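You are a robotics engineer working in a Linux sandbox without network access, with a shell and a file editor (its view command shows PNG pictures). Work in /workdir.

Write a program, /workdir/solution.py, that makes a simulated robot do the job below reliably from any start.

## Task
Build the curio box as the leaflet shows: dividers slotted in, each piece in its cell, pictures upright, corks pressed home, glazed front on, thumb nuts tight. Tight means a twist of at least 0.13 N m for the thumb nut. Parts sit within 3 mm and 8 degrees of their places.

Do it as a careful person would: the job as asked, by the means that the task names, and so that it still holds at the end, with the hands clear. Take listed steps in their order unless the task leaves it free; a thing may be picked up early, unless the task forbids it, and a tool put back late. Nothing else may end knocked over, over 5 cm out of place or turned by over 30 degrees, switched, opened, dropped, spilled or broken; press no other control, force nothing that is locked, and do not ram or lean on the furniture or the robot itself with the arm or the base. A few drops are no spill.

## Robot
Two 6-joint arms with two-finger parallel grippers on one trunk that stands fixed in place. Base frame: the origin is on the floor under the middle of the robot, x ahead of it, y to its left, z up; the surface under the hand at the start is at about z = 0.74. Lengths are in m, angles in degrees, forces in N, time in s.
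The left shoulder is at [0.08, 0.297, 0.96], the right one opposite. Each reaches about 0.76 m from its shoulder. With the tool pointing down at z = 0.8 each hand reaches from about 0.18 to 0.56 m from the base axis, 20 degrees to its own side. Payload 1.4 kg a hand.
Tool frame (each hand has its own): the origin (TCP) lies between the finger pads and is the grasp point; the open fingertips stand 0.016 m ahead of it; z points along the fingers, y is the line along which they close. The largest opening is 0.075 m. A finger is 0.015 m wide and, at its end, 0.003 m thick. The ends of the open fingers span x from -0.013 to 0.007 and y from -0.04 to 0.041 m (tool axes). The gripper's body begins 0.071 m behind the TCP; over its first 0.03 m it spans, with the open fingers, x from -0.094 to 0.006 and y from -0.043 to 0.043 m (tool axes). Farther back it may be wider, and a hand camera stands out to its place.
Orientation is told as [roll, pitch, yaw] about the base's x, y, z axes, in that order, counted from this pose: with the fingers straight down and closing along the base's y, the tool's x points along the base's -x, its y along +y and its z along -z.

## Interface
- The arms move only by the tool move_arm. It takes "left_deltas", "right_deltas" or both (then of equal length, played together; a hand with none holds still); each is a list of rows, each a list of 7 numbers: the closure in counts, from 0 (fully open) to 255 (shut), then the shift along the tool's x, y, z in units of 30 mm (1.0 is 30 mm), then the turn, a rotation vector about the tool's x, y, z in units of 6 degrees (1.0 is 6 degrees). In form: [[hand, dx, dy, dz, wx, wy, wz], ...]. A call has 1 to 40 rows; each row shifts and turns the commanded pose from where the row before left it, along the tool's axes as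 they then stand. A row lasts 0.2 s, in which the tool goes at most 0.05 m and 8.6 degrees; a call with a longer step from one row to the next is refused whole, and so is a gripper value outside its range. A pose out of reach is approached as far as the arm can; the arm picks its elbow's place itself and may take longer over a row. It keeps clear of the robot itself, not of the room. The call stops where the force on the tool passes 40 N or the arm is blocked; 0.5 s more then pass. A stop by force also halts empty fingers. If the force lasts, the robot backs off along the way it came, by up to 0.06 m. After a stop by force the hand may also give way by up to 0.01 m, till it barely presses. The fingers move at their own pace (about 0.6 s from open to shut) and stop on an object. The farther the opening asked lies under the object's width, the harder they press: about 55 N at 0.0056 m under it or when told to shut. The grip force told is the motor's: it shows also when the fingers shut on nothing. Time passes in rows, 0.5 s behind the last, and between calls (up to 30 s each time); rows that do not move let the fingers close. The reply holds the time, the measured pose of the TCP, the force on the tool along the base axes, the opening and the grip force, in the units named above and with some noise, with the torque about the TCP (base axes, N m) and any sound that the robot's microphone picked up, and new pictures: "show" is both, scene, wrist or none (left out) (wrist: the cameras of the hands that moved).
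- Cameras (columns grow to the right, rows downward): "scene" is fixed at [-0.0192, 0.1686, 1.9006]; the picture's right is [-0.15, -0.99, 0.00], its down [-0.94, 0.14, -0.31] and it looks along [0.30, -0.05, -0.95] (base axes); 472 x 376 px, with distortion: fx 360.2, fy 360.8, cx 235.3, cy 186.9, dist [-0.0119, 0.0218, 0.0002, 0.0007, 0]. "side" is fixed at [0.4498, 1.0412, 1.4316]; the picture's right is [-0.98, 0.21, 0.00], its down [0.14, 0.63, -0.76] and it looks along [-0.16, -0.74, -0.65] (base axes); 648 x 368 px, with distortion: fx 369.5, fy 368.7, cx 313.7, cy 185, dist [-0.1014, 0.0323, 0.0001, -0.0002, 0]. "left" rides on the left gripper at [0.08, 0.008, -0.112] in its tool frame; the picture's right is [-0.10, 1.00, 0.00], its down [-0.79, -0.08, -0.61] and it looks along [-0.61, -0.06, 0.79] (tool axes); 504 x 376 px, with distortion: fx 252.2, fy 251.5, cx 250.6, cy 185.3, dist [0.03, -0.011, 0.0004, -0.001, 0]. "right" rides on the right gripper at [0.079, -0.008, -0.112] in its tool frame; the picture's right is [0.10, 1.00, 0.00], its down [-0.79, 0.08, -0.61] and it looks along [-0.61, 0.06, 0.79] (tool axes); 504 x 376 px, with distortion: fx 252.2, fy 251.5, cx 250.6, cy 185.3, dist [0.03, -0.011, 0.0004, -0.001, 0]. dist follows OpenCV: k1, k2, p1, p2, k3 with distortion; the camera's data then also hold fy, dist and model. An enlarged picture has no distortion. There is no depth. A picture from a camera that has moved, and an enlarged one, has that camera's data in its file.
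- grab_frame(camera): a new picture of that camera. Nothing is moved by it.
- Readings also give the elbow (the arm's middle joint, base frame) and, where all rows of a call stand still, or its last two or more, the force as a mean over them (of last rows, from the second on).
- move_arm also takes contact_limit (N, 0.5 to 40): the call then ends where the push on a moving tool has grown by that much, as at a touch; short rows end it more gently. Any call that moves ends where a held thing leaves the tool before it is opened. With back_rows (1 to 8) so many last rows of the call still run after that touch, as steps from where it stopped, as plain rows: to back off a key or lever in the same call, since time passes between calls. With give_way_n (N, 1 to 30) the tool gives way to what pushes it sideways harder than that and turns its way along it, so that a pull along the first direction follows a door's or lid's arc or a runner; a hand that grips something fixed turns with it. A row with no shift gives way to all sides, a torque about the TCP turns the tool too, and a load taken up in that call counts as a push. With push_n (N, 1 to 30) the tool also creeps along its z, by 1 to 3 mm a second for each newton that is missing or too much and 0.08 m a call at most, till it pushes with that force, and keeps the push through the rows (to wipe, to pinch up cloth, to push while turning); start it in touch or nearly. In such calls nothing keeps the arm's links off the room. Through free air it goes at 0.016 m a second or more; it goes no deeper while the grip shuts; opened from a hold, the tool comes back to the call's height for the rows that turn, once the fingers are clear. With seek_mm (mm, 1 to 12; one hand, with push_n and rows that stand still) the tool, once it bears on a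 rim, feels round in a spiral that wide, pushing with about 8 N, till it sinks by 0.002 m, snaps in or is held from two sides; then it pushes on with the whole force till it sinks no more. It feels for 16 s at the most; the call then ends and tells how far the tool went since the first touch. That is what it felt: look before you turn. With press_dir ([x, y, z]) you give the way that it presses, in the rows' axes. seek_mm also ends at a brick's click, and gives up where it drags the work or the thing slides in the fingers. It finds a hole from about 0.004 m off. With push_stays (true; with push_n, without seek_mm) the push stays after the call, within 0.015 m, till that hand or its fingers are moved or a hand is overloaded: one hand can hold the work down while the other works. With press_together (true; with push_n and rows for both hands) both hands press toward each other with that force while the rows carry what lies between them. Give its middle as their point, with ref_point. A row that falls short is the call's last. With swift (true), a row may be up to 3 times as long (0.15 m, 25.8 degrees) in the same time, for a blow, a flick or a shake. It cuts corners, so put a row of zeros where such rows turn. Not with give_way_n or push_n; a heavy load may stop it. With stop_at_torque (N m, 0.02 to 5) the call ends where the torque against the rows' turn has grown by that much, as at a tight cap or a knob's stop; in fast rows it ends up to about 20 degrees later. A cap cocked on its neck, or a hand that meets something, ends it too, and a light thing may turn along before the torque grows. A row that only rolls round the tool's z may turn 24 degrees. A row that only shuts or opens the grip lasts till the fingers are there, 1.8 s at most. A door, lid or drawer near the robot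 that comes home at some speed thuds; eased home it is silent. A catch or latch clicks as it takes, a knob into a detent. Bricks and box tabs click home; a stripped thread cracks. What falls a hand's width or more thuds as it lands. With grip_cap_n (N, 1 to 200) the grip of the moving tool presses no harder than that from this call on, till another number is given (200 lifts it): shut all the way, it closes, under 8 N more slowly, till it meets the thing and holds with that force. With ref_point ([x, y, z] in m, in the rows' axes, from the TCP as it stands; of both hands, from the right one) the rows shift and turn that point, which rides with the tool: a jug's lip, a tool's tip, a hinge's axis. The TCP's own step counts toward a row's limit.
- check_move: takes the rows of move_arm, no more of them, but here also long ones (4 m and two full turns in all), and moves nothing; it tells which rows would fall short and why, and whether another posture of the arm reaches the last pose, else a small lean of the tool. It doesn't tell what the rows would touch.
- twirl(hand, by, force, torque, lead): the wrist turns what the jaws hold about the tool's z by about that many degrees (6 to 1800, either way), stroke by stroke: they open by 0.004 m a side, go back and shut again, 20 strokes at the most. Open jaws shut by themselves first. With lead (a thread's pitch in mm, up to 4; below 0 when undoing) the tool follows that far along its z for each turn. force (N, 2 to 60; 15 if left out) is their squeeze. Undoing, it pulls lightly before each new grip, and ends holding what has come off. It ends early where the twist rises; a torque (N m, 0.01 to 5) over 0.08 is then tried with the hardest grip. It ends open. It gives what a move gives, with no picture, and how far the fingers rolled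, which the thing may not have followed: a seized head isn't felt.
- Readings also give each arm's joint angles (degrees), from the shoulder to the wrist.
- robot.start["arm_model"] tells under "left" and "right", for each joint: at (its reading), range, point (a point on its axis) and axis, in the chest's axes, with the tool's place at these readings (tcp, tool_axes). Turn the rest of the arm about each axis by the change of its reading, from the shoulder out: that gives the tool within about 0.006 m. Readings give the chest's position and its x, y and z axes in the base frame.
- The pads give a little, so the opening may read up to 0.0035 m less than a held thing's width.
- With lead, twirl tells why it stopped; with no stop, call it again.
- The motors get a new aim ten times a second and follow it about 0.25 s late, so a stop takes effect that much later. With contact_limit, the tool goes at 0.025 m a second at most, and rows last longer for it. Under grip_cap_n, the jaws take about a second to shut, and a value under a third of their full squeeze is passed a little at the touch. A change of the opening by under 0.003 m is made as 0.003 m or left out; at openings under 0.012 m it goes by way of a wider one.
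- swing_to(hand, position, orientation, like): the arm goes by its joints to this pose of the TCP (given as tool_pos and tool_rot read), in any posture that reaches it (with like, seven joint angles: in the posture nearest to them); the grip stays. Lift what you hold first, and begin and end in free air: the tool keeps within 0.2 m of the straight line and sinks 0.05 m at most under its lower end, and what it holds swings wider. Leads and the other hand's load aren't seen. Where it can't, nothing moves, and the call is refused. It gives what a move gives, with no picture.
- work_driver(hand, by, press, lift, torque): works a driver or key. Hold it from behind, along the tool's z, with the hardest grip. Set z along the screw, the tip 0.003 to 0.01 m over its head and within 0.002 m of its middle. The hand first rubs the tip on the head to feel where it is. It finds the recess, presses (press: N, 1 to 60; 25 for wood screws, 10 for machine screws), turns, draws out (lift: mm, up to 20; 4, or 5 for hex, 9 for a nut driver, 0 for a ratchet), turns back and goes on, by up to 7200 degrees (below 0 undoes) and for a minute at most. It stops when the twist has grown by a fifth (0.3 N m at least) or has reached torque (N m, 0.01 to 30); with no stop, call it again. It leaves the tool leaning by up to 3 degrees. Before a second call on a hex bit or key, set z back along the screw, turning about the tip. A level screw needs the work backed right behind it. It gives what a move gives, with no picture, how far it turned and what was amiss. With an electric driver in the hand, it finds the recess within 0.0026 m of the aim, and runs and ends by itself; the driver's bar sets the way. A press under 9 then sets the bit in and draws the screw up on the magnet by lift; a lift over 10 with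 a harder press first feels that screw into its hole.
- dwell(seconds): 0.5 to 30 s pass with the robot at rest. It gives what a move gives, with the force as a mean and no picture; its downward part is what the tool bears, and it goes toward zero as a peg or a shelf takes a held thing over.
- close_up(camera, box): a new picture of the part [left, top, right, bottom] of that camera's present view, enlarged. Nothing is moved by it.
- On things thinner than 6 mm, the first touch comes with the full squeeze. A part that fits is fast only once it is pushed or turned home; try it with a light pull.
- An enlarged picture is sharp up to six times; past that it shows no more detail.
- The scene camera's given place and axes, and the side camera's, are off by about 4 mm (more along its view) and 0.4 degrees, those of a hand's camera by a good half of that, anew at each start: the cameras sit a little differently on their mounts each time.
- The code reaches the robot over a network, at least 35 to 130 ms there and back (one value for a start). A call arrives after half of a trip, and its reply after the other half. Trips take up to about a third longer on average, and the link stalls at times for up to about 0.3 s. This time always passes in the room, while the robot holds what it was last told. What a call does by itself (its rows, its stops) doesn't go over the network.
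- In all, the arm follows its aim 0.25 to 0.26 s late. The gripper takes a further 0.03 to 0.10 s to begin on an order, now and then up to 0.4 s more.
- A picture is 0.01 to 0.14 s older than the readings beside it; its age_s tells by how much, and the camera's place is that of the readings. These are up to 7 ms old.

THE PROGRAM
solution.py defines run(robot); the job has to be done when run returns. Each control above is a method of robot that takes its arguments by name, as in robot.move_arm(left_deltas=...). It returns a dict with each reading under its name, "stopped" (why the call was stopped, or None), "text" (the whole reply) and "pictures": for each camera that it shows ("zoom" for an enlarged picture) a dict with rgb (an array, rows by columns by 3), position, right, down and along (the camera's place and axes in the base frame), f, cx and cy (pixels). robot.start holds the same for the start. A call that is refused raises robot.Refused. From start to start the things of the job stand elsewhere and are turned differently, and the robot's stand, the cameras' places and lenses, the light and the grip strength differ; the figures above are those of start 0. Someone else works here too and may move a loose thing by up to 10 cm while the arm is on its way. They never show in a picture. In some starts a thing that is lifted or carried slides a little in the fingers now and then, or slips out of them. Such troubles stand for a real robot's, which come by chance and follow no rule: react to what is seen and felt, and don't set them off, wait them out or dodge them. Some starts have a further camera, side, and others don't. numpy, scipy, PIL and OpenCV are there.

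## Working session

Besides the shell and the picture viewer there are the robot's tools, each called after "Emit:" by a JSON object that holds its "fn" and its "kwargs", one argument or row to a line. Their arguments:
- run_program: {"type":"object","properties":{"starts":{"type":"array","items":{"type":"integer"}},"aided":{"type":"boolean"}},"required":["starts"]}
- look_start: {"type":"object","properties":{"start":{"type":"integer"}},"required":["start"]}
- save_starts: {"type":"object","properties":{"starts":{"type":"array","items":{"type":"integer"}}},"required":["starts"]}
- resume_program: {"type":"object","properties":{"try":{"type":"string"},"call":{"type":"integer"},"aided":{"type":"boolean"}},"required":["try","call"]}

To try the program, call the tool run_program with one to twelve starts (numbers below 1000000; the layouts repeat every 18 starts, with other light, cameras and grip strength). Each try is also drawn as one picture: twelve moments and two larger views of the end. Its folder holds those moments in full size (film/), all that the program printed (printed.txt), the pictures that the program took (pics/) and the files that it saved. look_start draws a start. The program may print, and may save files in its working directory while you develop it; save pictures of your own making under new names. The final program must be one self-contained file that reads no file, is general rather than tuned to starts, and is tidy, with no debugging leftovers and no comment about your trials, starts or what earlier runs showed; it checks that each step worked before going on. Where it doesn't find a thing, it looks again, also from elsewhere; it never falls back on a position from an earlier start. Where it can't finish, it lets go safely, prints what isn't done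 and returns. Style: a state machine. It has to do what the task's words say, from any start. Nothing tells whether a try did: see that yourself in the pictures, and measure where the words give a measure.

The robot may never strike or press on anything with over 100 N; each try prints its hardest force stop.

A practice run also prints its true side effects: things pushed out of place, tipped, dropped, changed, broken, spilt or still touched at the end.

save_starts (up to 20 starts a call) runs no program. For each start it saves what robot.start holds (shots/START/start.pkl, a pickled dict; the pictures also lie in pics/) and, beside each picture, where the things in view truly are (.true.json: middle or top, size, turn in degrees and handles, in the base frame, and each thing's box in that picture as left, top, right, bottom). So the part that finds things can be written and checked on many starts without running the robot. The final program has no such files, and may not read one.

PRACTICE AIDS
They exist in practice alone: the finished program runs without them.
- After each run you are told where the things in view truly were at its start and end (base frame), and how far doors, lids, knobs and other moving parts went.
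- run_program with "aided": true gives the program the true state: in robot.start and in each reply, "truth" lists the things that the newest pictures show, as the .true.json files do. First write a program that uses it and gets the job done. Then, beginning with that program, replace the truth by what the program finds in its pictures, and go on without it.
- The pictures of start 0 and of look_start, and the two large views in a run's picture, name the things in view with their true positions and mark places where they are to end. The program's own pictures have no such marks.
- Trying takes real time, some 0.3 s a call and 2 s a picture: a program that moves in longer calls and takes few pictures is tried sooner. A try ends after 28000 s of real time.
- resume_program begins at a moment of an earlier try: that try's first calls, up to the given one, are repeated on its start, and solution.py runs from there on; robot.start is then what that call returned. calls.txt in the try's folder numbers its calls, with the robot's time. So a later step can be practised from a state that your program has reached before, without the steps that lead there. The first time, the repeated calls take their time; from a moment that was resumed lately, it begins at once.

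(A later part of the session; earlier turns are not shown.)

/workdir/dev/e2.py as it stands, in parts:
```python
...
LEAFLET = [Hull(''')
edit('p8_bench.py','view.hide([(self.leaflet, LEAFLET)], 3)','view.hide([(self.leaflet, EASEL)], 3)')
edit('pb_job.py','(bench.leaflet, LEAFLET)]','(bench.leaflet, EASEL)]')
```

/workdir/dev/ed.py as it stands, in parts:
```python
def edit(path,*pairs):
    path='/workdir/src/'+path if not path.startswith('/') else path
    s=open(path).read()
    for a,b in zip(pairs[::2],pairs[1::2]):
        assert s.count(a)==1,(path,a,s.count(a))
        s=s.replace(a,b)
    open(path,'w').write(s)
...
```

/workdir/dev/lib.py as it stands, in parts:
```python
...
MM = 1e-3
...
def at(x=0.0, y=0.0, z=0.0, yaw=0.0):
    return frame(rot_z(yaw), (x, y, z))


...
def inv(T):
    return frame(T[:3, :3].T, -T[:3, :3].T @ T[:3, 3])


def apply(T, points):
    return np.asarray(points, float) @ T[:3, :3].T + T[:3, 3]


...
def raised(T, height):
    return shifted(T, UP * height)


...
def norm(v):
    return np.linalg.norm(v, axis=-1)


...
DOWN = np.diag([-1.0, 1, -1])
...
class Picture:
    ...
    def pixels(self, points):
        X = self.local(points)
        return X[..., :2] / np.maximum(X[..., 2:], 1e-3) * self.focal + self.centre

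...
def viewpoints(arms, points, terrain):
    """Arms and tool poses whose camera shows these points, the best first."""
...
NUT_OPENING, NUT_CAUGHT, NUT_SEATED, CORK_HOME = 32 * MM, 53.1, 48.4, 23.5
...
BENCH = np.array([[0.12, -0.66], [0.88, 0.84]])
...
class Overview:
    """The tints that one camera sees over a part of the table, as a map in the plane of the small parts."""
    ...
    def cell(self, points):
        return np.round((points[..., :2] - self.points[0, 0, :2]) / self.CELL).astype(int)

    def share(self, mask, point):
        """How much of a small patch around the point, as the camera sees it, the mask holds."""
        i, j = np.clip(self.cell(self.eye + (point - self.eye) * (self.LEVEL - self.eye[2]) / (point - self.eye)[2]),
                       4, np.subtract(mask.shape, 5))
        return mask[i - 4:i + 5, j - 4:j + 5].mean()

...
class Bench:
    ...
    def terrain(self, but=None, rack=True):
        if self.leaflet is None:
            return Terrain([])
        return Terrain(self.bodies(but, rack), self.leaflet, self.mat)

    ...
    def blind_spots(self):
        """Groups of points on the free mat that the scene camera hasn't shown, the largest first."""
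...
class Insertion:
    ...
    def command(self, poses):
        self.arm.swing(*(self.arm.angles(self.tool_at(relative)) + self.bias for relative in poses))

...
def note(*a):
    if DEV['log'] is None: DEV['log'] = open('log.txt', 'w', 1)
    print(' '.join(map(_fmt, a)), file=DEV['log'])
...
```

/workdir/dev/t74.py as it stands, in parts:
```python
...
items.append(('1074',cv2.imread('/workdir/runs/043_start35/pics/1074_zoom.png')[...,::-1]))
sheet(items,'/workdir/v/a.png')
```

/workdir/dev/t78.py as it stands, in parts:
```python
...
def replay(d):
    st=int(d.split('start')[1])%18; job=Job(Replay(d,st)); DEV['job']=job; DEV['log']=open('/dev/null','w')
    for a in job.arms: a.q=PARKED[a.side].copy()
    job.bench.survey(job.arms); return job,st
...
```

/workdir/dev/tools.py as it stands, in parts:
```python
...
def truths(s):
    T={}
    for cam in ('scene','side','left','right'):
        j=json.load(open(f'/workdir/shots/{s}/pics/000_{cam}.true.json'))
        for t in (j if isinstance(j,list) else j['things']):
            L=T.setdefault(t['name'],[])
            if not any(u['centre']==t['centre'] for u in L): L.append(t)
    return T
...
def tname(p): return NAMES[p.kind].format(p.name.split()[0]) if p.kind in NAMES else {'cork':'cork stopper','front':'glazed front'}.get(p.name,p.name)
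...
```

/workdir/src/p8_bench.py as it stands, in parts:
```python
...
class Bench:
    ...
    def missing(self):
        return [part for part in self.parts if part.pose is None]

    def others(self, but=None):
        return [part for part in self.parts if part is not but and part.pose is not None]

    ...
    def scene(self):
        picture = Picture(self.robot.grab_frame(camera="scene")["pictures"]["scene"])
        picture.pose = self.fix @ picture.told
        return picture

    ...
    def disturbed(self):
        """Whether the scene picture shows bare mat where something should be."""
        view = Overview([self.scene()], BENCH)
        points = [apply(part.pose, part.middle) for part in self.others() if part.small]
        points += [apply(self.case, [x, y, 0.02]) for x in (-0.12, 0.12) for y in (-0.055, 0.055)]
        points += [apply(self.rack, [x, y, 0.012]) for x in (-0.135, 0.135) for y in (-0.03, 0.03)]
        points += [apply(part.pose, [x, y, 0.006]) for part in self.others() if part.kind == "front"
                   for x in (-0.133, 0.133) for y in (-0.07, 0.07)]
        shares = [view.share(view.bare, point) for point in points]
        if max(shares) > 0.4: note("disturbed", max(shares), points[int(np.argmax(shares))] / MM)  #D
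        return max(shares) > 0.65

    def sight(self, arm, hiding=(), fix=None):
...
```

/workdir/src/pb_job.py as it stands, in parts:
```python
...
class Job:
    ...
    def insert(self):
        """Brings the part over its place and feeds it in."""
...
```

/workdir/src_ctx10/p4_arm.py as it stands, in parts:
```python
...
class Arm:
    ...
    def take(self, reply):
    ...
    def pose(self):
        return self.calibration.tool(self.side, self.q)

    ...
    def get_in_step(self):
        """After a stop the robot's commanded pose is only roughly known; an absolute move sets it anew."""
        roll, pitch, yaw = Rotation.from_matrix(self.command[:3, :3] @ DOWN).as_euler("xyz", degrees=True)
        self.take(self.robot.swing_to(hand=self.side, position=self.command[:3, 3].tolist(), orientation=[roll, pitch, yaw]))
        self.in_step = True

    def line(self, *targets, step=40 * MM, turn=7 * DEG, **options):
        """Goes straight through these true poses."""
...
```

```bash
cd /workdir; cat src/pb*.py
```

```text
# ---------------------------------------------------------------------------------------------
# The job

PARKED = {side: np.array([sign * 80, 5, 94, 72, 0, 0]) * DEG for side, sign in zip(SIDES, (1, -1))}


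def calibration_views(arm, case, terrain, count):
    """Joint readings, as different as can be, at which the hand's camera shows the case."""
    views = []
    for yaw, lean, bank, distance, x in itertools.product((0, -35, 35, -70, 70), (20, 0, 40), (0, -20, 20),
                                                          (0.22, 0.19, 0.26), (0, -0.06, 0.06)):
        axes = pointing(bearing(arm.side, case[:3, 3]) + yaw * DEG, lean * DEG, bank * DEG)
        pose = looking_at(arm, apply(case, [x, 0, 0.02]), axes, distance)
        q = arm.angles(pose)
        if arm.slack(q) > 4 * DEG and terrain.clearance(body_points(arm, q) - UP * 0.03, 12):
            views.append(q)
    chosen = views[:1]
    while len(chosen) < min(count, len(views)):
        chosen.append(max(views, key=lambda q: norm((chosen - q) * [3, 2, 1.5, 1, 1, 0.6]).min()))
    return chosen


def learn_from_view(arm, known):
    """Takes the case and the fingers in the hand's picture into the calibration, which has had `known` such views."""
    calibration, picture, best = arm.calibration, arm.picture(), None
    for roll in (0, -3, 3, -6, 6) if known < 3 else (0,):
        start = picture.pose @ at(yaw=roll * DEG) @ inv(picture.pose) @ calibration.case()
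        fit = Fit([picture], start, CASE, [TABLE, arm.hand()], [0.02] * 3 + [0.1] * 3, axes=arm.pose,
                  reach=56 if known < 2 else 30, rounds=(8, 6, 4, 3, 2, 2))
        best = fit if best is None or fit.score > best.score else best
        if best.score > 0.75:
            break
    note("  view", known, best.score, best.count, inv(arm.pose) @ best.pose @ inv(calibration.case()) @ arm.pose)  #D
    keep("view", picture, best, [TABLE, arm.hand()], best.score < 0.65)  #D
    if best.score < 0.65 or not calibration.update(arm.side, arm.q, best, calibration.case, [0.5 * MM] * 3 + [0.1 * DEG] * 3):
        return False
    picture.pose, ends, roots = arm.camera, finger_models(75, FINGER), finger_models(75)
    fit = Fit([picture], arm.pose, ends[:6] + ends[8:14], [TABLE, (arm.pose, roots[6:8] + roots[14:] + [PALM])],
              [0.004] * 3 + [0.002] * 3, reach=0 if known else 12)
    note("  fingers", fit.score, inv(arm.pose) @ fit.pose)  #D
    if fit.score > 0.6:
        calibration.update(arm.side, arm.q, fit, lambda state: calibration.tool(arm.side, arm.q, state),
                           [0.3 * MM] * 3 + [5 * DEG] * 3)
    return True


class Job:
    """The state machine. Each state does one step, checks it, and returns the next state.

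    `part` is the part in work, `route` its way, and `held` its pose in the tool's frame while it is in the jaws.
    """
    TRIES = 10

    def __init__(self, robot):
        self.robot, self.bench, self.calibration = robot, Bench(robot), Calibration()
        self.arms = [Arm(robot, side, self.calibration) for side in SIDES]
        self.part, self.route, self.held, self.origin, self.calibrated = self.bench.parts[0], None, None, None, False

    def run(self):
        state = self.survey
        state = resumed(self, state)  #D
        while state:
            try:
                entered(self, state)  #D
                state = state()
            except (Trouble, self.robot.Refused) as trouble:
                print(f"{self.part.name}: {trouble}")
                note("TROUBLE", self.part.name, str(trouble))  #D
                state = self.retry(self.recover) if state != self.finish else None
            except Exception:  #D
                state = crashed(self)  #D
        undone = [part.name for part in self.bench.parts if not part.done]
        print("Not done: " + ", ".join(undone) if undone else "The curio box is built.")

    def retry(self, state, count=1):
        """Counts a try at the part in work, and leads on to this state while tries are left."""
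        self.part.tries += count
        return state if self.part.tries <= self.TRIES else self.finish

    def other(self, arm):
        return self.arms[arm is self.arms[0]]

    def swing(self, arm, q):
        waypoints = plan_swing(arm, q, self.bench.terrain(), self.other(arm))
        if waypoints is None:
            raise Trouble(f"the {arm.side} arm has no free way")
        arm.swing(*waypoints, pause=2)

    def go(self, arm, pose):
        self.swing(arm, arm.angles(pose))

    def park(self, *arms):
        for arm in sorted(arms, key=lambda arm: -arm.pose[2, 3]):
            if np.abs(arm.q - PARKED[arm.side]).max() > 8 * DEG:
                self.swing(arm, PARKED[arm.side])
            if not arm.in_step:
                arm.get_in_step()

    def look_from(self, arm, pose):
        self.park(self.other(arm))
        arm.jaws(0.075)
        self.go(arm, pose)

    def take_hold(self):
        """Comes down on the part and shuts the jaws on it."""
        part, route, arm = self.part, self.route, self.route.arm
        self.origin = part.pose @ route.touch
        arm.settle(raised(self.origin, 0.027), 1.5 * MM, 3 * MM)
        arm.nudge(self.origin, pause=1)
        arm.settle(self.origin, 1.2 * MM)
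        note("  at grip", inv(self.origin) @ arm.pose, arm.force)  #D
        arm.jaws(0, grip_cap_n=40 if part.small else 200)
        note("  shut", arm.width / MM, arm.reply[arm.side + "_finger_force"], inv(self.origin) @ arm.pose, arm.force)  #D
        if not self.holds() or arm.width > part.width(route.grip) + 3 * MM:
            raise Trouble("the jaws haven't shut on it")

    def holds(self):
        return self.route.arm.width > max(self.part.width(self.route.grip) - 5 * MM, MM)

    def let_go(self, pose, opening=16 * MM):
        """Opens the jaws on a part that stands at this pose, and draws the hand up."""
        arm = self.route.arm
        arm.swing(inverse(arm.side, blend(arm.command, arm.reading, 0.7)))
        arm.jaws(max(arm.width + RELEASE + MM, opening))
        self.part.pose, self.held, arm.load = pose, None, NO_LOAD
        arm.line(raised(arm.pose, 0.06))

    def follow_case(self, before):
        """Keeps the route's end in the case, which stood at `before`."""
        if self.bench.in_case(self.bench.case @ inv(before) @ self.route.end):
            self.route = self.route._replace(end=self.bench.case @ inv(before) @ self.route.end)

    # The states

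    def survey(self):
        self.park(*self.arms)
        self.bench.survey(self.arms)
        if not self.calibrated:
            return self.calibrate
        return self.search if self.bench.missing() else self.choose

    def calibrate(self):
        bench = self.bench
        self.calibration.expect_case(bench.case)
        for arm in self.arms:
            self.park(self.other(arm))
            known = 0
            for q in calibration_views(arm, bench.case, bench.terrain(), 12):
                if known < 7:
                    self.swing(arm, q)
                    arm.swing(pause=6 if known < 2 else 0)
                    known += learn_from_view(arm, known)
            if known < 4:
                raise Trouble(f"the {arm.side} camera doesn't show the case")
        note("calibrated", inv(bench.case) @ self.calibration.case(), self.calibration.state[:20] / MM, self.calibration.state[20:40] / MM)  #D
        bench.move_all(self.calibration.case() @ inv(bench.case))
        self.calibrated = True
        return self.search if bench.missing() else self.choose

    def search(self):
        """Looks with the hands' cameras for the parts that the scene camera doesn't show."""
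        bench = self.bench
        for points in bench.blind_spots():
            wanted = [part for part in bench.missing() if part.small]
            for arm, pose in viewpoints(self.arms, points, bench.terrain())[:1] if wanted else ():
                self.look_from(arm, pose)
                picture = arm.picture()
                area = points[:, :2].mean(0) + np.array([[-0.15], [0.15]])
                view = Overview([picture], area, [PLATE, arm.hand(), (bench.leaflet, EASEL)])
                view.keep_to(bench.mat)
                view.hide(bench.bodies() + [(part.pose, FRONT_PANE) for part in bench.others() if part.kind == "front"], 3)
                note("  search", points.mean(0) / MM, len(points))  #D
                keep("search", picture)  #D
                bench.assign(view, wanted)
        if bench.missing():
            bench.empty.clear()
        return self.choose

    def choose(self):
        """Takes up the next part of the leaflet, and of several like pieces the one that is easiest to get."""
        bench = self.bench
        waiting = [part for part in bench.parts if not part.done]
        if not waiting:
            return self.finish
        part = waiting[0]
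        if part.name == "short divider":
            part = max((twin for twin in waiting if twin.name == part.name), key=lambda twin: gap_xy(bench.case @ twin.goal, bench.rack))
        self.part = part
        if part.placed:
            return self.press if part.kind == "cork" else self.screw
        pieces = [twin for twin in waiting if twin.name == part.name and twin.pose is not None]
        if not pieces or bench.disturbed():
            return self.retry(self.survey)
        stages, routes = bench.stages(part), {}
        for piece in pieces:
            router = Router(self.arms, part, bench.case @ part.goal, bench.terrain(piece))
            route = router.best(piece.pose, stages)
            if route is None and part.small and not any(routes.values()):
                route = plan_drag(self.arms, part, piece.pose, router)
            note("  route", piece.pose[:2, 3] / MM, route and (route.cost, route.deed, route.arm.side, np.arccos(-route.grip[2, 2]) / DEG, route.grip[0, 3] / MM, np.arcsin(route.touch[2, 1]) / DEG, route.end[:2, 3] / MM))  #D
            routes[piece] = route
        stock, handle = [piece for piece in pieces if piece in bench.stock()], None
        if stock and (astray(bench.rack, bench.home) or not all(routes.values())):
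            handle = min(bench.stock(), key=lambda piece: piece.pose[0, 3])
            if not any(route for piece, route in routes.items() if piece is not handle):
                shift = plan_shift(self.arms, bench, handle, [piece for piece in stock if piece is not handle] or stock)
                note("  shift", shift and (shift.cost, inv(bench.home) @ shift.end @ inv(handle.pose) @ bench.rack, np.arcsin(shift.touch[2, 1]) / DEG))  #D
                if shift:
                    self.part, self.route = handle, shift
                    return self.approach
        options = [(route.cost - 20 * bench.in_case(piece.pose) + 50 * (route.deed == "drag" or piece is handle), route, piece)
                   for piece, route in routes.items() if route]
        if not options:
            print(f"{part.name}: it is out of reach")
            return self.retry(self.survey, 3)
        _, self.route, piece = min(options, key=lambda option: option[0])
        part.pose, piece.pose = piece.pose, part.pose
        return self.approach

    def approach(self):
        """Brings the hand over the part and measures it."""
        part, route, arm, expected = self.part, self.route, self.route.arm, self.part.pose
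        self.park(self.other(arm))
        arm.jaws(0 if route.deed == "drag" else part.opening(route.touch), grip_cap_n=200)
        self.go(arm, raised(expected @ route.touch, 0.07 if route.deed == "drag" else HOVER))
        found = self.bench.locate(arm, part)
        if found is None:
            self.bench.empty.append(expected)
            part.pose = None if part.small else expected
            return self.retry(self.survey)
        if found is not part or gap_yaw(part.pose, expected) > 12 * DEG or arm.slack(arm.angles(part.pose @ route.touch)) < DEG:
            return self.retry(self.choose)
        return {"drag": self.drag, "shift": self.shift}.get(route.deed, self.grip)

    def drag(self):
        """Draws a far part nearer, with a light touch on its far edge."""
        part, arm = self.part, self.route.arm
        start, way = part.pose @ self.route.touch, (self.route.end - part.pose)[:3, 3] * [1, 1, 0]
        note("  true", true_at(part.name, part.pose, self.robot))  #D
        arm.line(raised(start, 0.02))
        arm.settle(raised(start, 0.008), MM, 2 * MM)
        note("  at drag", inv(start) @ arm.pose, arm.force)  #D
        press = 3
        arm.swing(*(arm.leaning(arm.angles(start), FINGERTIP, -UP * force) for force in np.linspace(0, press, 5)), pause=2)
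        note("  touch", (arm.pose[:3, 3] - start[:3, 3]) / MM, arm.force, true_at(part.name, part.pose, self.robot))  #D
        before = arm.pose
        for share in np.arange(1, 4) / 3:
            arm.swing(*(arm.leaning(arm.angles(shifted(start, way * s)), FINGERTIP, -UP * press) for s in np.linspace(share - 1 / 3, share, 5)[1:]))
            note("  pulled", (arm.pose[:3, 3] - start[:3, 3]) / MM, arm.force, true_at(part.name, part.pose, self.robot))  #D
            keep("pull", arm.picture())  #D
        part.pose = levelled(shifted(part.pose, arm.pose[:3, 3] - before[:3, 3]))
        arm.line(raised(arm.pose, 0.01), raised(arm.pose, 0.06), step=15 * MM)
        note("  dragged", true_at(part.name, part.pose, self.robot))  #D
        return self.retry(self.choose)

    def shift(self):
        """Slides the rack over the mat, holding it by one of its dividers."""
        bench, part, route, arm = self.bench, self.part, self.route, self.route.arm
        seat, end = inv(bench.rack) @ part.pose, route.end @ route.touch
        end = shifted(end, (route.end - end @ inv(route.grip))[:3, 3] * [1, 1, 0] + 2 * MM * UP)
        self.take_hold()
        note("  rack truth", true_rack(self.robot))  #D
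        arm.line(end, step=8 * MM, turn=2 * DEG)
        arm.settle(end, 2 * MM, 4 * MM, 3)
        note("  shifted", inv(end) @ arm.pose, arm.force, arm.width / MM, true_rack(self.robot))  #D
        bench.move_rack(levelled(arm.pose @ inv(route.grip) @ inv(seat)))
        self.let_go(part.pose, 24 * MM)
        if not bench.find_rack(arm.picture(), [arm.hand()]):
            raise Trouble("the rack isn't where it was put")
        note("  rack truth", true_rack(self.robot))  #D
        return self.retry(self.choose)

    def grip(self):
        """Takes the part, lifts it and measures how it sits in the fingers."""
        bench, part, route, arm = self.bench, self.part, self.route, self.route.arm
        racked = part in bench.stock()
        self.take_hold()
        held = inv(arm.pose) @ part.pose
        if part.kind != "front":
            held = frame(rot(np.cross(held[:3, :3] @ route.grip[:3, 1], [0, 1, 0]))) @ held
        held[1, 3] -= apply(held, part.middle)[1]
        self.held, part.pose, arm.load = held, None, apply(held, part.outline)
        if part.small:
            self.measure_held([0.002, 0.0005, 0.002, 0.01, 0.004, 0.01], (-4, -2, 2, 4))
        arm.line(raised(self.origin, HOVER + 0.012), step=10 * MM)
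        if part.small:
            self.measure_held([0.001, 0.0005, 0.001, 0.01, 0.004, 0.01], ())
        if not self.holds():
            raise Trouble("it hasn't come along")
        if racked and not bench.find_rack(arm.picture(), [arm.hand(), (arm.pose @ self.held, part.bulk)]):
            note("  RACK NOT SEEN", true_rack(self.robot))  #D
        return self.carry()

    def carry(self):
        return self.put_down if self.route.deed == "stage" and self.part.small else self.insert

    def measure_held(self, sigma, depths):
        arm = self.route.arm
        fit = self.bench.close_fit(arm, arm.picture(), arm.pose, self.part, arm.pose @ self.held, sigma, depths=depths)
        note("  held", fit.score, fit.count, inv(arm.pose) @ fit.pose @ inv(self.held), "ideal", inv(arm.pose) @ fit.pose @ self.route.grip)  #D
        if fit.score > 0.45:
            self.held = inv(arm.pose) @ fit.pose

    def put_down(self):
        """Sets the part on the mat, from where it is taken again with another grip or by the other hand."""
        arm = self.route.arm
        target = self.route.end @ inv(self.held)
        self.go(arm, raised(target, HOVER))
        arm.settle(raised(target, 0.012), 2 * MM, 3 * MM)
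        arm.settle(raised(target, -0.003), 2 * MM, MM, 4)
        note("  down", inv(target) @ arm.pose, arm.force)  #D
        self.let_go(levelled(arm.pose @ self.held))
        return self.retry(self.choose)

    def insert(self):
        """Brings the part over its place and feeds it in."""
        bench, part, route, arm = self.bench, self.part, self.route, self.route.arm
        helper = None if part.small else self.other(arm)
        self.go(arm, raised(route.end, max(0.065, part.entry - part.goal[2, 3] + 0.04)) @ inv(self.held))
        tool, before = bench.sight(arm, [(arm.pose @ self.held, part.bulk)])[1], bench.case
        note("  over", inv(tool) @ arm.pose, bench.score)  #D
        if gap_xy(tool, arm.pose) > 5 * MM:
            bench.follow_case(arm, tool)
            self.follow_case(before)
        insertion = Insertion(bench, arm, helper, part, self.held, self.route.end)
        if helper:
            stand = insertion.helper_pose(bench.terrain())
            if stand is None:
                insertion.helper = None
            else:
                helper.jaws(0.075)
                self.go(helper, stand)
        insertion.look(wide=True)
        seated = insertion.slot_in() if part.kind == "divider" else insertion.drop_in()
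        self.held = insertion.held
        if not seated:
            raise Trouble("it doesn't go in")
        if part.kind == "nut":
            return self.start_nut
        self.let_go(insertion.goal)
        return self.check if route.deed == "insert" else self.retry(self.choose)

    def check(self):
        """Looks whether the part has stayed in its place, from a second side if it doesn't seem so."""
        bench, part = self.bench, self.part
        goal = bench.case @ part.goal

        def home(pose):
            return pose is not None and norm(apply(pose, part.points) - apply(goal, part.points)).max() < 3.5 * MM

        pose = bench.in_place(self.route.arm, part)
        note("  true", true_of(part.name, part.pose))  #D
        if not home(pose):
            top = apply(goal, part.points[part.points[:, 2] > part.points[:, 2].max() - MM])
            for arm, stand in viewpoints(self.arms, raised(np.eye(4), 0.003)[:3, 3] + top, bench.terrain())[:1]:
                self.look_from(arm, stand)
                pose = bench.in_place(arm, part)
        if not home(pose):
            part.pose = pose
            raise Trouble("it isn't in its place")
        part.pose, part.placed, part.done = goal, True, part.kind != "cork"
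        return self.choose

    def press(self):
        """Presses a cork home."""
        bench, cork = self.bench, self.part
        top, terrain, options = apply(cork.pose, [0, 0, 0.016]), bench.terrain(), []
        for arm, lean, yaw in itertools.product(self.arms, (15, 25, 35), (0, -25, 25)):
            axes = pointing(bearing(arm.side, top) + yaw * DEG, lean * DEG)
            pose = frame(axes, top - axes @ FINGERTIP)
            options.append((strain(arm, raised(pose, 0.004), 0, terrain) + 0.2 * lean + 0.1 * abs(yaw) + (arm is not self.route.arm), arm, pose))
        cost, arm, pose = min(options, key=lambda option: option[0])
        note("  press with", cost, arm.side, np.arccos(-pose[2, 2]) / DEG, arm.angles(pose) / DEG)  #D
        if cost == np.inf:
            raise Trouble("no hand gets at it")
        self.park(self.other(arm))
        arm.jaws(0, grip_cap_n=200)
        self.go(arm, raised(pose, HOVER))
        if not press_cork(bench, arm, pose):
            raise Trouble("it hasn't gone home")
        cork.goal = at(*cork.goal[:2, 3], CORK_HOME * MM)
        cork.pose, cork.done = bench.case @ cork.goal, True
        return self.choose

    def start_nut(self):
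        """Gives a nut its first turn before the jaws let go of it."""
        bench, nut, arm = self.bench, self.part, self.route.arm
        self.held, arm.load, nut.pose, nut.placed = None, NO_LOAD, bench.case @ nut.goal, True
        bench.follow_case(arm, bench.sight(arm)[1])
        screwing = Screwing(bench, arm, nut, self.route.grip)
        screwing.turn()
        screwing.back()
        return self.tighten(screwing)

    def screw(self):
        """Comes back to a nut that is on its stud."""
        arm = self.route.arm
        screwing = Screwing(self.bench, arm, self.part, self.route.grip)
        start = screwing.tool_at(0)
        self.park(self.other(arm))
        arm.jaws(NUT_OPENING)
        self.go(arm, raised(start, HOVER))
        arm.line(raised(start, 0.012))
        arm.settle(start)
        return self.tighten(screwing)

    def tighten(self, screwing):
        nut, arm, unseen = self.part, screwing.arm, 0
        for _ in range(int(3600 * DEG / screwing.angle)):
            unseen = 0 if screwing.measure() else unseen + 1
            if unseen > 3:
                nut.pose, nut.placed = None, False
                raise Trouble("it isn't seen on its stud")
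            if screwing.turn():
                arm.jaws(NUT_OPENING)
                arm.line(raised(arm.pose, 0.05))
                nut.goal = at(*nut.goal[:2, 3], NUT_SEATED * MM)
                nut.pose, nut.done = self.bench.case @ nut.goal, True
                return self.choose
            screwing.back()
        raise Trouble("it doesn't get tight")

    def recover(self):
        """Draws the hands up. A part that is still held goes on its way; else the bench is surveyed anew."""
        if self.held is not None and not self.holds():
            self.held, self.route.arm.load = None, NO_LOAD
        for arm in sorted(self.arms, key=lambda arm: -arm.pose[2, 3]):
            with contextlib.suppress(Trouble):
                if arm.pose[2, 3] < TABLE_Z + 0.11:
                    if arm.closure == 255 and arm.width > MM and not len(arm.load):
                        arm.jaws(arm.width + 0.012)
                    arm.line(raised(arm.pose, 0.05))
                self.park(arm)
        if self.held is None:
            return self.survey
        self.park(*self.arms)
        before = self.bench.case
        self.bench.find_case(self.bench.scene(), [PLATE] + [arm_body(arm) for arm in self.arms])
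        self.follow_case(before)
        return self.carry()

    def finish(self):
        """Puts back what is still held, and takes the hands clear."""
        if self.held is not None:
            self.go(self.route.arm, raised(self.origin, HOVER))
            self.route.arm.settle(raised(self.origin, 0.015))
            self.route.arm.settle(self.origin, 1.5 * MM, tries=3)
            self.let_go(self.route.arm.pose @ self.held)
        self.park(*self.arms)


def run(robot):
    robot = Logged(robot)  #D
    Job(robot).run()
```

```bash
cd /workdir; cat dev/ed.py; cat dev/t78.py; cat dev/sim.py; cat dev/stat.py; ls runs | tail -30
```

```text
def edit(path,*pairs):
    path='/workdir/src/'+path if not path.startswith('/') else path
    s=open(path).read()
    for a,b in zip(pairs[::2],pairs[1::2]):
        assert s.count(a)==1,(path,a,s.count(a))
        s=s.replace(a,b)
    open(path,'w').write(s)
def between(path,a,b,new):
    path='/workdir/src/'+path
    s=open(path).read(); assert s.count(a)==1,(a,s.count(a)); i=s.index(a); j=s.index(b,i+1) if b else len(s)
    open(path,'w').write(s[:i]+new+s[j:])
# replays the first survey of recorded runs
from tools import *
import lib,os,re
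class Replay(FakeRobot):
    def __init__(s,d,st,first=0):
        FakeRobot.__init__(s,st); s.d=d
        s.files=sorted((f for f in glob.glob(d+'/pics/*.png') if re.search('(scene|zoom).png',f) and int(os.path.basename(f).split('_')[0])>first),key=lambda f:int(os.path.basename(f).split('_')[0]))
    def nxt(s,key):
        f=s.files.pop(0); assert key in f,f
        j=json.load(open(f[:-4]+'.json')); j['rgb']=np.ascontiguousarray(cv2.imread(f)[...,::-1]); return {'pictures':{key:j}}
    def grab_frame(s,camera): return s.nxt('scene')
    def close_up(s,camera,box): return s.nxt('zoom')
def replay(d):
    st=int(d.split('start')[1])%18; job=Job(Replay(d,st)); DEV['job']=job; DEV['log']=open('/dev/null','w')
    for a in job.arms: a.q=PARKED[a.side].copy()
    job.bench.survey(job.arms); return job,st
if __name__=='__main__':
  for d in sorted(sum((glob.glob(f'/workdir/runs/{r}*') for r in sys.argv[1:]),[])):
    R=[]; old=lib.read_block
    def rb(*a):
        r=old(*a); R.append(f'{a[2][:2]} {r[0]:.2f}'); return r
    lib.read_block=rb
    try: job,st=replay(d)
    except Exception as e: print(d,repr(e)); continue
    finally: lib.read_block=old
    b=job.bench; T=truths(st); bad=[]
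    for p in b.parts:
        ts=T.get(tname(p),[])
        if p.small and p.pose is not None and ts and p.kind!='cork' and min(norm(p.pose[:2,3]-t['centre'][:2]) for t in ts)>.03: bad.append(p.name)
    print(d[-11:],st,'missing',[p.name for p in b.missing()],'bad',bad,R,[ (tuple((g.mean(0)[:2]/MM).round().astype(int).tolist()),len(g)) for g in b.blind_spots()][:4] if b.missing() else '',flush=True)
from tools import *
DET=pickle.load(open('/workdir/dev/det.pkl','rb'))
def make(st):
    job=Job(FakeRobot(st)); b=job.bench; DEV['job']=job; DEV['log']=open('/dev/null','w')
    D,small=DET[st]; b.case=D['black curio case']; b.leaflet=D['leaf']; b.move_rack(D['long divider'])
    next(p for p in b.parts if p.kind=='front').pose=D['glazed front']
    for n,pose in small:
        p=next((p for p in b.parts if p.name==n and p.pose is None),None)
        if p: p.pose=pose
    x,y=np.meshgrid(np.arange(.2,.6,.03),np.arange(-.55,.7,.03)); b.spaces=np.c_[x.ravel(),y.ravel(),0*x.ravel()]
    b.mat=np.array([[b.leaflet[0,3]+.2,b.case[1,3]+y,.74] for y in (-.58,.57)])
    return job,b
import sys,re,glob,collections
import numpy as np
# stat.py RUN... : calls and failures per state and kind
S=collections.defaultdict(list)
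for run in sys.argv[1:]:
  for d in sorted(glob.glob(f'/workdir/runs/{run}*')):
    try: L=open(d+'/log.txt').read().split('\n== ')
    except: continue
    H=[re.match(r'(?:== )?(\w+) (.*) call (\d+)',b) for b in L]
    for b,h,nx in zip(L,H,H[1:]):
        if h and nx:
            name=h.group(2); kind=name if 'divider' in name else name.split()[-1]
            S[h.group(1),kind].append((int(nx.group(3))-int(h.group(3)),'TROUBLE' in b))
for (st,k),v in sorted(S.items()):
    v=np.array(v)
    if v[:,0].sum()>150 or v[:,1].sum(): print(f'{st:10s} {k:14s} n {len(v):3d} fail {v[:,1].sum():3d} calls mean {v[:,0].mean():.0f} total {v[:,0].sum()}')
038_start16
039_start1
039_start12
039_start14
039_start16
039_start17
039_start3
039_start4
039_start5
039_start7
039_start9
040_start4
041_start1
041_start16
041_start17
041_start4
042_start17
042_start4
043_start18
043_start19
043_start20
043_start21
043_start22
043_start23
043_start25
043_start26
043_start27
043_start30
043_start34
043_start35
```

```bash
cd /workdir; python3 - <<'EOF'
import sys; sys.path.insert(0,'dev')
from ed import *
edit('p4_arm.py',
'''        """After a stop the robot's commanded pose is only roughly known; an absolute move sets it anew."""
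        roll, pitch, yaw = Rotation.from_matrix(self.command[:3, :3] @ DOWN).as_euler("xyz", degrees=True)
        self.take(self.robot.swing_to(hand=self.side, position=self.command[:3, 3].tolist(), orientation=[roll, pitch, yaw]))
        self.in_step = True
''',
'''        """After a stop or hard work the robot's commanded pose is only roughly known; an absolute move sets it anew."""
        roll, pitch, yaw = Rotation.from_matrix(self.command[:3, :3] @ DOWN).as_euler("xyz", degrees=True)
        self.in_step = False
        with contextlib.suppress(self.robot.Refused):
            self.take(self.robot.swing_to(hand=self.side, position=self.command[:3, 3].tolist(), orientation=[roll, pitch, yaw],
                                          like=list(self.reply[self.side + "_joint angles"])))
            self.in_step = True
        note("  in step", self.in_step, inv(self.command) @ self.reading)  #D
''')
edit('pb_job.py',
'''            if not arm.in_step:
                arm.get_in_step()
''','''            if not arm.in_step or norm((arm.command - arm.reading)[:3, 3]) > 0.012:
                arm.get_in_step()
''',
'''                arm.line(raised(arm.pose, 0.05))
                nut.goal = at(*nut.goal[:2, 3], NUT_SEATED * MM)
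                nut.pose, nut.done = self.bench.case @ nut.goal, True
''','''                nut.goal = at(*nut.goal[:2, 3], NUT_SEATED * MM)
                nut.pose, nut.done = self.bench.case @ nut.goal, True
                arm.line(raised(arm.pose, 0.06), pause=2)
                arm.get_in_step()
''')
edit('p8_bench.py',
'''        """Whether the scene picture shows bare mat where something should be."""
        view = Overview([self.scene()], BENCH)
        points = [apply(part.pose, part.middle) for part in self.others() if part.small]
        points += [apply(self.case, [x, y, 0.02]) for x in (-0.12, 0.12) for y in (-0.055, 0.055)]
''','''        """Whether the scene picture shows bare mat where something should be. Small parts that are gone count as missing."""
        view = Overview([self.scene()], BENCH)
        gone = [part for part in self.others() if part.small and not part.placed
                and view.share(view.bare, apply(part.pose, part.middle)) > 0.65]
        for part in gone:
            note("gone", part.name, part.pose[:2, 3] / MM)  #D
            part.pose = None
        points = [apply(self.case, [x, y, 0.02]) for x in (-0.12, 0.12) for y in (-0.055, 0.055)]
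''',
'''        return max(shares) > 0.65
''','''        return bool(gone) or max(shares) > 0.65
''')
EOF
bash dev/build.sh; cd dev; time python3 t78.py 043_start18 043_start30 039_start17 039_start4 039_start14 2>&1 | cut -c1-400
```

```text
039_start14 14 missing [] bad [] ['wa 0.96', 'be 0.97', 'fi 0.96'] 
039_start17 17 missing [] bad ['red reel', 'black reel'] ['wa 0.95', 'be 0.97', 'fi 0.97'] 
/039_start4 4 missing ['thumb nut'] bad ['red reel', 'black reel'] ['wa 0.94', 'be 0.98', 'fi 0.95'] [((470, 487), 11), ((736, 491), 11), ((482, 593), 9), ((465, 405), 6)]
043_start18 0 missing ['red jar', 'red reel'] bad [] ['wa 0.94', 'be 0.97', 'fi 0.95'] [((258, 527), 12), ((242, 406), 10), ((273, 649), 10), ((550, 539), 12)]
043_start30 12 missing [] bad ['red reel', 'black reel'] ['wa 0.95', 'be 0.95', 'fi 0.97'] 
real	0m18.014s
user	0m17.654s
sys	0m0.417s
```

```bash
cd /workdir/dev; cat > t79.py <<'EOF'
from t78 import *
import lib
ims=[]
for d in sys.argv[1:]:
    d='/workdir/runs/'+d
    S={}
    old=lib.Overview.find_small
    def fs(self,models):
        r=old(self,models); S['spots']=r; S['view']=self; return r
    lib.Overview.find_small=fs
    job,st=replay(d); lib.Overview.find_small=old
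    T=truths(st); view=S['view']
    for name in ('red reel','black reel'):
        p=next(p for p in job.bench.parts if p.name==name)
        ts=T.get(tname(p),[])
        print(d[-11:],name,'est',None if p.pose is None else (p.pose[:2,3]/MM).round(),'true',[np.round(np.array(t['centre'][:2])/MM) for t in ts])
        for t in ts:
            c=np.array([*t['centre'][:2],.755])
            sp=min(S['spots'],key=lambda s:norm(s['red reel'][1][:2,3]-c[:2]))
            print('    ',{k:round(v[0],2) for k,v in sp.items() if 'reel' in k or k=='cork'})
            pic=min(view.pictures[1:],key=lambda tile:np.abs(tile.pixels(c)/tile.size-.5).max()); u=pic.pixels(c).round().astype(int)
            im=cv2.copyMakeBorder(pic.rgb,40,40,40,40,cv2.BORDER_CONSTANT)[u[1]:u[1]+80,u[0]:u[0]+80]
            ims.append(cv2.resize(im,None,fx=3,fy=3))
cv2.imwrite('/workdir/v/a.png',np.vstack([np.hstack(ims[0::2]),np.hstack(ims[1::2])])[...,::-1])
EOF
python3 t79.py 043_start30 039_start17 039_start4 039_start14 043_start19
```

```text
043_start30 red reel est [ 525. -102.] true [array([ 445., -322.])]
     {'cork': 0.72, 'red reel': 0.73, 'black reel': 0.84}
043_start30 black reel est [ 441. -320.] true [array([ 528., -104.])]
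     {'cork': 0.66, 'red reel': 0.78, 'black reel': 0.84}
039_start17 red reel est [ 488. -347.] true [array([ 400., -214.])]
     {'cork': 0.69, 'red reel': 0.84, 'black reel': 0.88}
039_start17 black reel est [ 408. -218.] true [array([ 480., -343.])]
     {'cork': 0.66, 'red reel': 0.88, 'black reel': 0.88}
/039_start4 red reel est [ 530. -236.] true [array([ 403., -264.])]
     {'cork': 0.71, 'red reel': 0.79, 'black reel': 0.87}
/039_start4 black reel est [ 395. -267.] true [array([ 538., -231.])]
     {'cork': 0.68, 'red reel': 0.84, 'black reel': 0.86}
039_start14 red reel est [ 411. -224.] true [array([ 419., -216.])]
     {'cork': 0.7, 'red reel': 0.79, 'black reel': 0.88}
039_start14 black reel est [ 288. -327.] true [array([ 295., -320.])]
     {'cork': 0.69, 'red reel': 0.61, 'black reel': 0.9}
043_start19 red reel est [ 509. -180.] true [array([ 518., -185.])]
     {'cork': 0.76, 'red reel': 0.79, 'black reel': 0.83}
043_start19 black reel est [ 345. -224.] true [array([ 354., -227.])]
     {'cork': 0.74, 'red reel': 0.6, 'black reel': 0.9}
```

View /workdir/v/a.png

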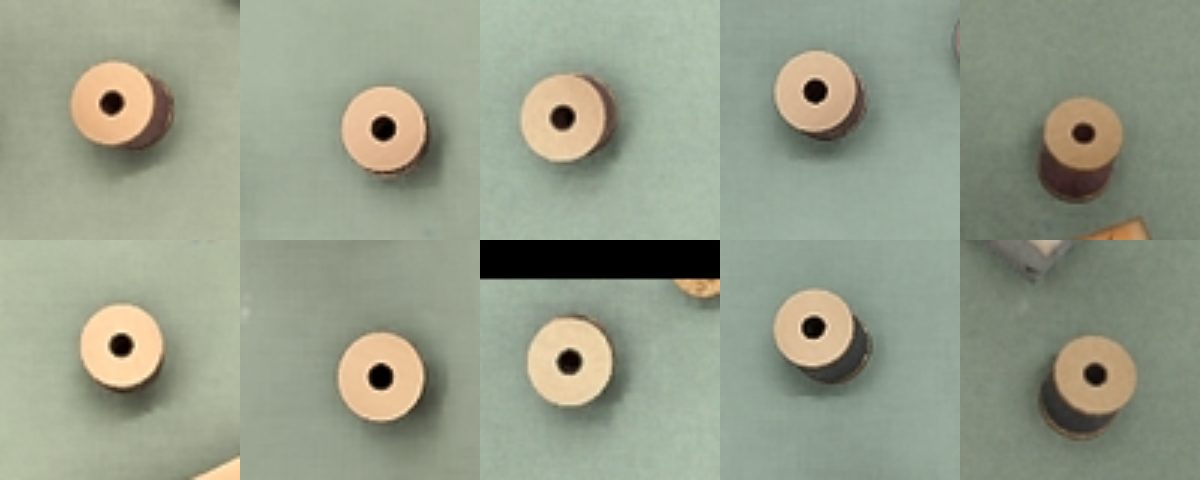

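```bash
cd /workdir; grep -h "locate .* reel" runs/0[34]*/log.txt | cut -c1-140; ls runs/043_start19/k | head -30; grep -n "reel" runs/043_start19/log.txt | cut -c1-160 | head -40
```

```text
  locate red reel {red reel: 0.87, black reel: 0.68} [-0.1 -7.5 0.0 | 0.0 0.0 0.0]
  locate black reel {black reel: 0.89} [1.5 -0.0 0.0 | 0.0 0.0 0.0]
  locate red reel {red reel: 0.88, black reel: 0.70} [-0.0 -1.5 0.0 | 0.0 0.0 0.0]
  locate black reel {black reel: 0.89} [-1.5 0.0 0.0 | 0.0 0.0 0.0]
  locate red reel {red reel: 0.82, black reel: 0.74} [-1.5 -3.0 0.0 | 0.0 0.0 0.0]
  locate black reel {black reel: 0.88} [0.0 -1.5 0.0 | 0.0 0.0 0.0]
  locate red reel {red reel: 0.81, black reel: 0.71} [0.0 0.0 0.0 | 0.0 0.0 0.0]
  locate black reel {black reel: 0.90} [-1.5 -3.0 0.0 | 0.0 0.0 0.0]
  locate red reel {red reel: 0.85, black reel: 0.69} [-1.5 -4.5 0.0 | 0.0 0.0 0.0]
  locate black reel {black reel: 0.91} [-3.0 0.0 0.0 | 0.0 0.0 0.0]
  locate red reel {red reel: 0.83, black reel: 0.75} [0.0 0.0 0.0 | 0.0 0.0 0.0]
  locate black reel {black reel: 0.92} [-1.5 -1.5 0.0 | 0.0 0.0 0.0]
  locate red reel {red reel: 0.84, black reel: 0.72} [0.0 -3.0 0.0 | 0.0 0.0 0.0]
  locate black reel {black reel: 0.82} [-1.5 -3.0 0.0 | 0.0 0.0 0.0]
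  locate red reel {red reel: 0.51, black reel: 0.93} [0.0 0.0 0.0 | 0.0 0.0 0.0]
  locate red reel {red reel: 0.88, black reel: 0.69} [1.5 3.0 0.0 | 0.0 0.0 0.0]
  locate black reel {black reel: 0.91} [-1.5 -3.0 -0.0 | 0.0 0.0 0.0]
  locate red reel {red reel: 0.86, black reel: 0.71} [-3.0 -0.0 0.0 | 0.0 0.0 0.0]
  locate black reel {black reel: 0.89} [-1.5 -1.5 0.0 | 0.0 0.0 0.0]
  locate red reel {red reel: 0.89, black reel: 0.68} [1.5 -4.5 0.0 | 0.0 0.0 0.0]
  locate black reel {black reel: 0.90} [0.0 -1.5 0.0 | 0.0 0.0 0.0]
0016_view.jpg
0016_view.pkl
0024_view.jpg
0024_view.pkl
0071_rack.jpg
0071_rack.pkl
0076_rack.jpg
0076_rack.pkl
0089_large.jpg
0089_large.pkl
0163_large.jpg
0163_large.pkl
0237_large.jpg
0237_large.pkl
0279_rack.jpg
0279_rack.pkl
0293_large.jpg
0293_large.pkl
0698_locate.jpg
0698_locate.pkl
0852_large.jpg
0852_large.pkl
0890_check.jpg
0890_check.pkl
0890_sight.jpg
0890_sight.pkl
0894_sight.jpg
0894_sight.pkl
1266_sight.jpg
1266_sight.pkl
413:== approach red reel call 618 t 689 cpu 63 mem 233
414:  locate red reel {red reel: 0.88, black reel: 0.70} [-0.0 -1.5 0.0 | 0.0 0.0 0.0]
417:== grip red reel call 622 t 694 cpu 63 mem 233
422:== insert red reel call 631 t 702 cpu 63 mem 233
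433:== check red reel call 654 t 727 cpu 65 mem 233
436:== choose red reel call 656 t 727 cpu 65 mem 233
438:== approach black reel call 657 t 727 cpu 66 mem 233
439:  locate black reel {black reel: 0.89} [-1.5 0.0 0.0 | 0.0 0.0 0.0]
442:== grip black reel call 661 t 732 cpu 66 mem 233
447:== insert black reel call 671 t 741 cpu 66 mem 233
457:== check black reel call 692 t 764 cpu 68 mem 233
460:== choose black reel call 694 t 764 cpu 69 mem 233
```

```bash
cd /workdir/dev; cat > t80.py <<'EOF'
from t78 import *
import lib
d='/workdir/runs/'+sys.argv[1]
S={}
old=lib.Overview.find_small
def fs(self,models):
    r=old(self,models); S['spots']=r; S['view']=self; return r
lib.Overview.find_small=fs
job,st=replay(d); b=job.bench; view=S['view']
im=np.clip(128+view.tints*200,0,255).astype(np.uint8); im[~view.seen]=(40,40,120)
for p in b.unseen: cv2.circle(im,view.cell(p)[::-1].tolist(),1,(255,255,0),-1)
for g in b.blind_spots():
    vp=viewpoints(job.arms,g,b.terrain())
    print((g.mean(0)[:2]/MM).round(),len(g),len(vp),vp and (vp[0][0].side,(vp[0][1][:3,3]/MM).round()))
    for p in g: cv2.circle(im,view.cell(p)[::-1].tolist(),2,(255,0,0),-1)
for n,ts in truths(st).items():
    for t in ts: cv2.circle(im,view.cell(np.array(t['centre']))[::-1].tolist(),4,(0,255,0),1)
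cv2.imwrite('/workdir/v/a.png',im[::-1,::-1,::-1])
print((b.mat/MM).round()[:,:2].tolist())
EOF
python3 t80.py 043_start18
```

```text
[258. 527.] 12 34 ('left', array([242., 529., 828.]))
[242. 406.] 10 11 ('left', array([228., 352., 888.]))
[273. 649.] 10 48 ('left', array([277., 634., 828.]))
[550. 539.] 12 18 ('left', array([461., 541., 869.]))
[425. 173.] 9 44 ('left', array([409., 227., 888.]))
[ 186. -240.] 8 10 ('left', array([ 242., -171.,  869.]))
[186. -45.] 8 21 ('right', array([ 235., -140.,  965.]))
[186. 180.] 8 15 ('left', array([200., 286., 965.]))
[408. 371.] 11 40 ('left', array([393., 376., 828.]))
[ 418. -201.] 7 56 ('right', array([ 412., -216.,  827.]))
[405. -30.] 6 81 ('right', array([405., -46., 827.]))
[186. 315.] 8 7 ('right', array([229., 163., 930.]))
[188.  60.] 4 21 ('left', array([235., 156., 965.]))
[435. 480.] 3 40 ('left', array([419., 481., 828.]))
[180. 472.] 2 7 ('left', array([201., 367., 965.]))
[ 195. -143.] 2 20 ('left', array([229., -98., 888.]))
[330. 472.] 2 35 ('left', array([327., 457., 828.]))
[428. 277.] 2 37 ('right', array([416., 162., 841.]))
[473.  67.] 2 56 ('left', array([417.,  76., 888.]))
[[156.0, 615.0], [156.0, -351.0], [267.0, -353.0], [618.0, -353.0], [620.0, -219.0], [621.0, 628.0], [621.0, 753.0], [620.0, 784.0], [513.0, 786.0], [380.0, 787.0], [296.0, 787.0], [294.0, 786.0]]
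```

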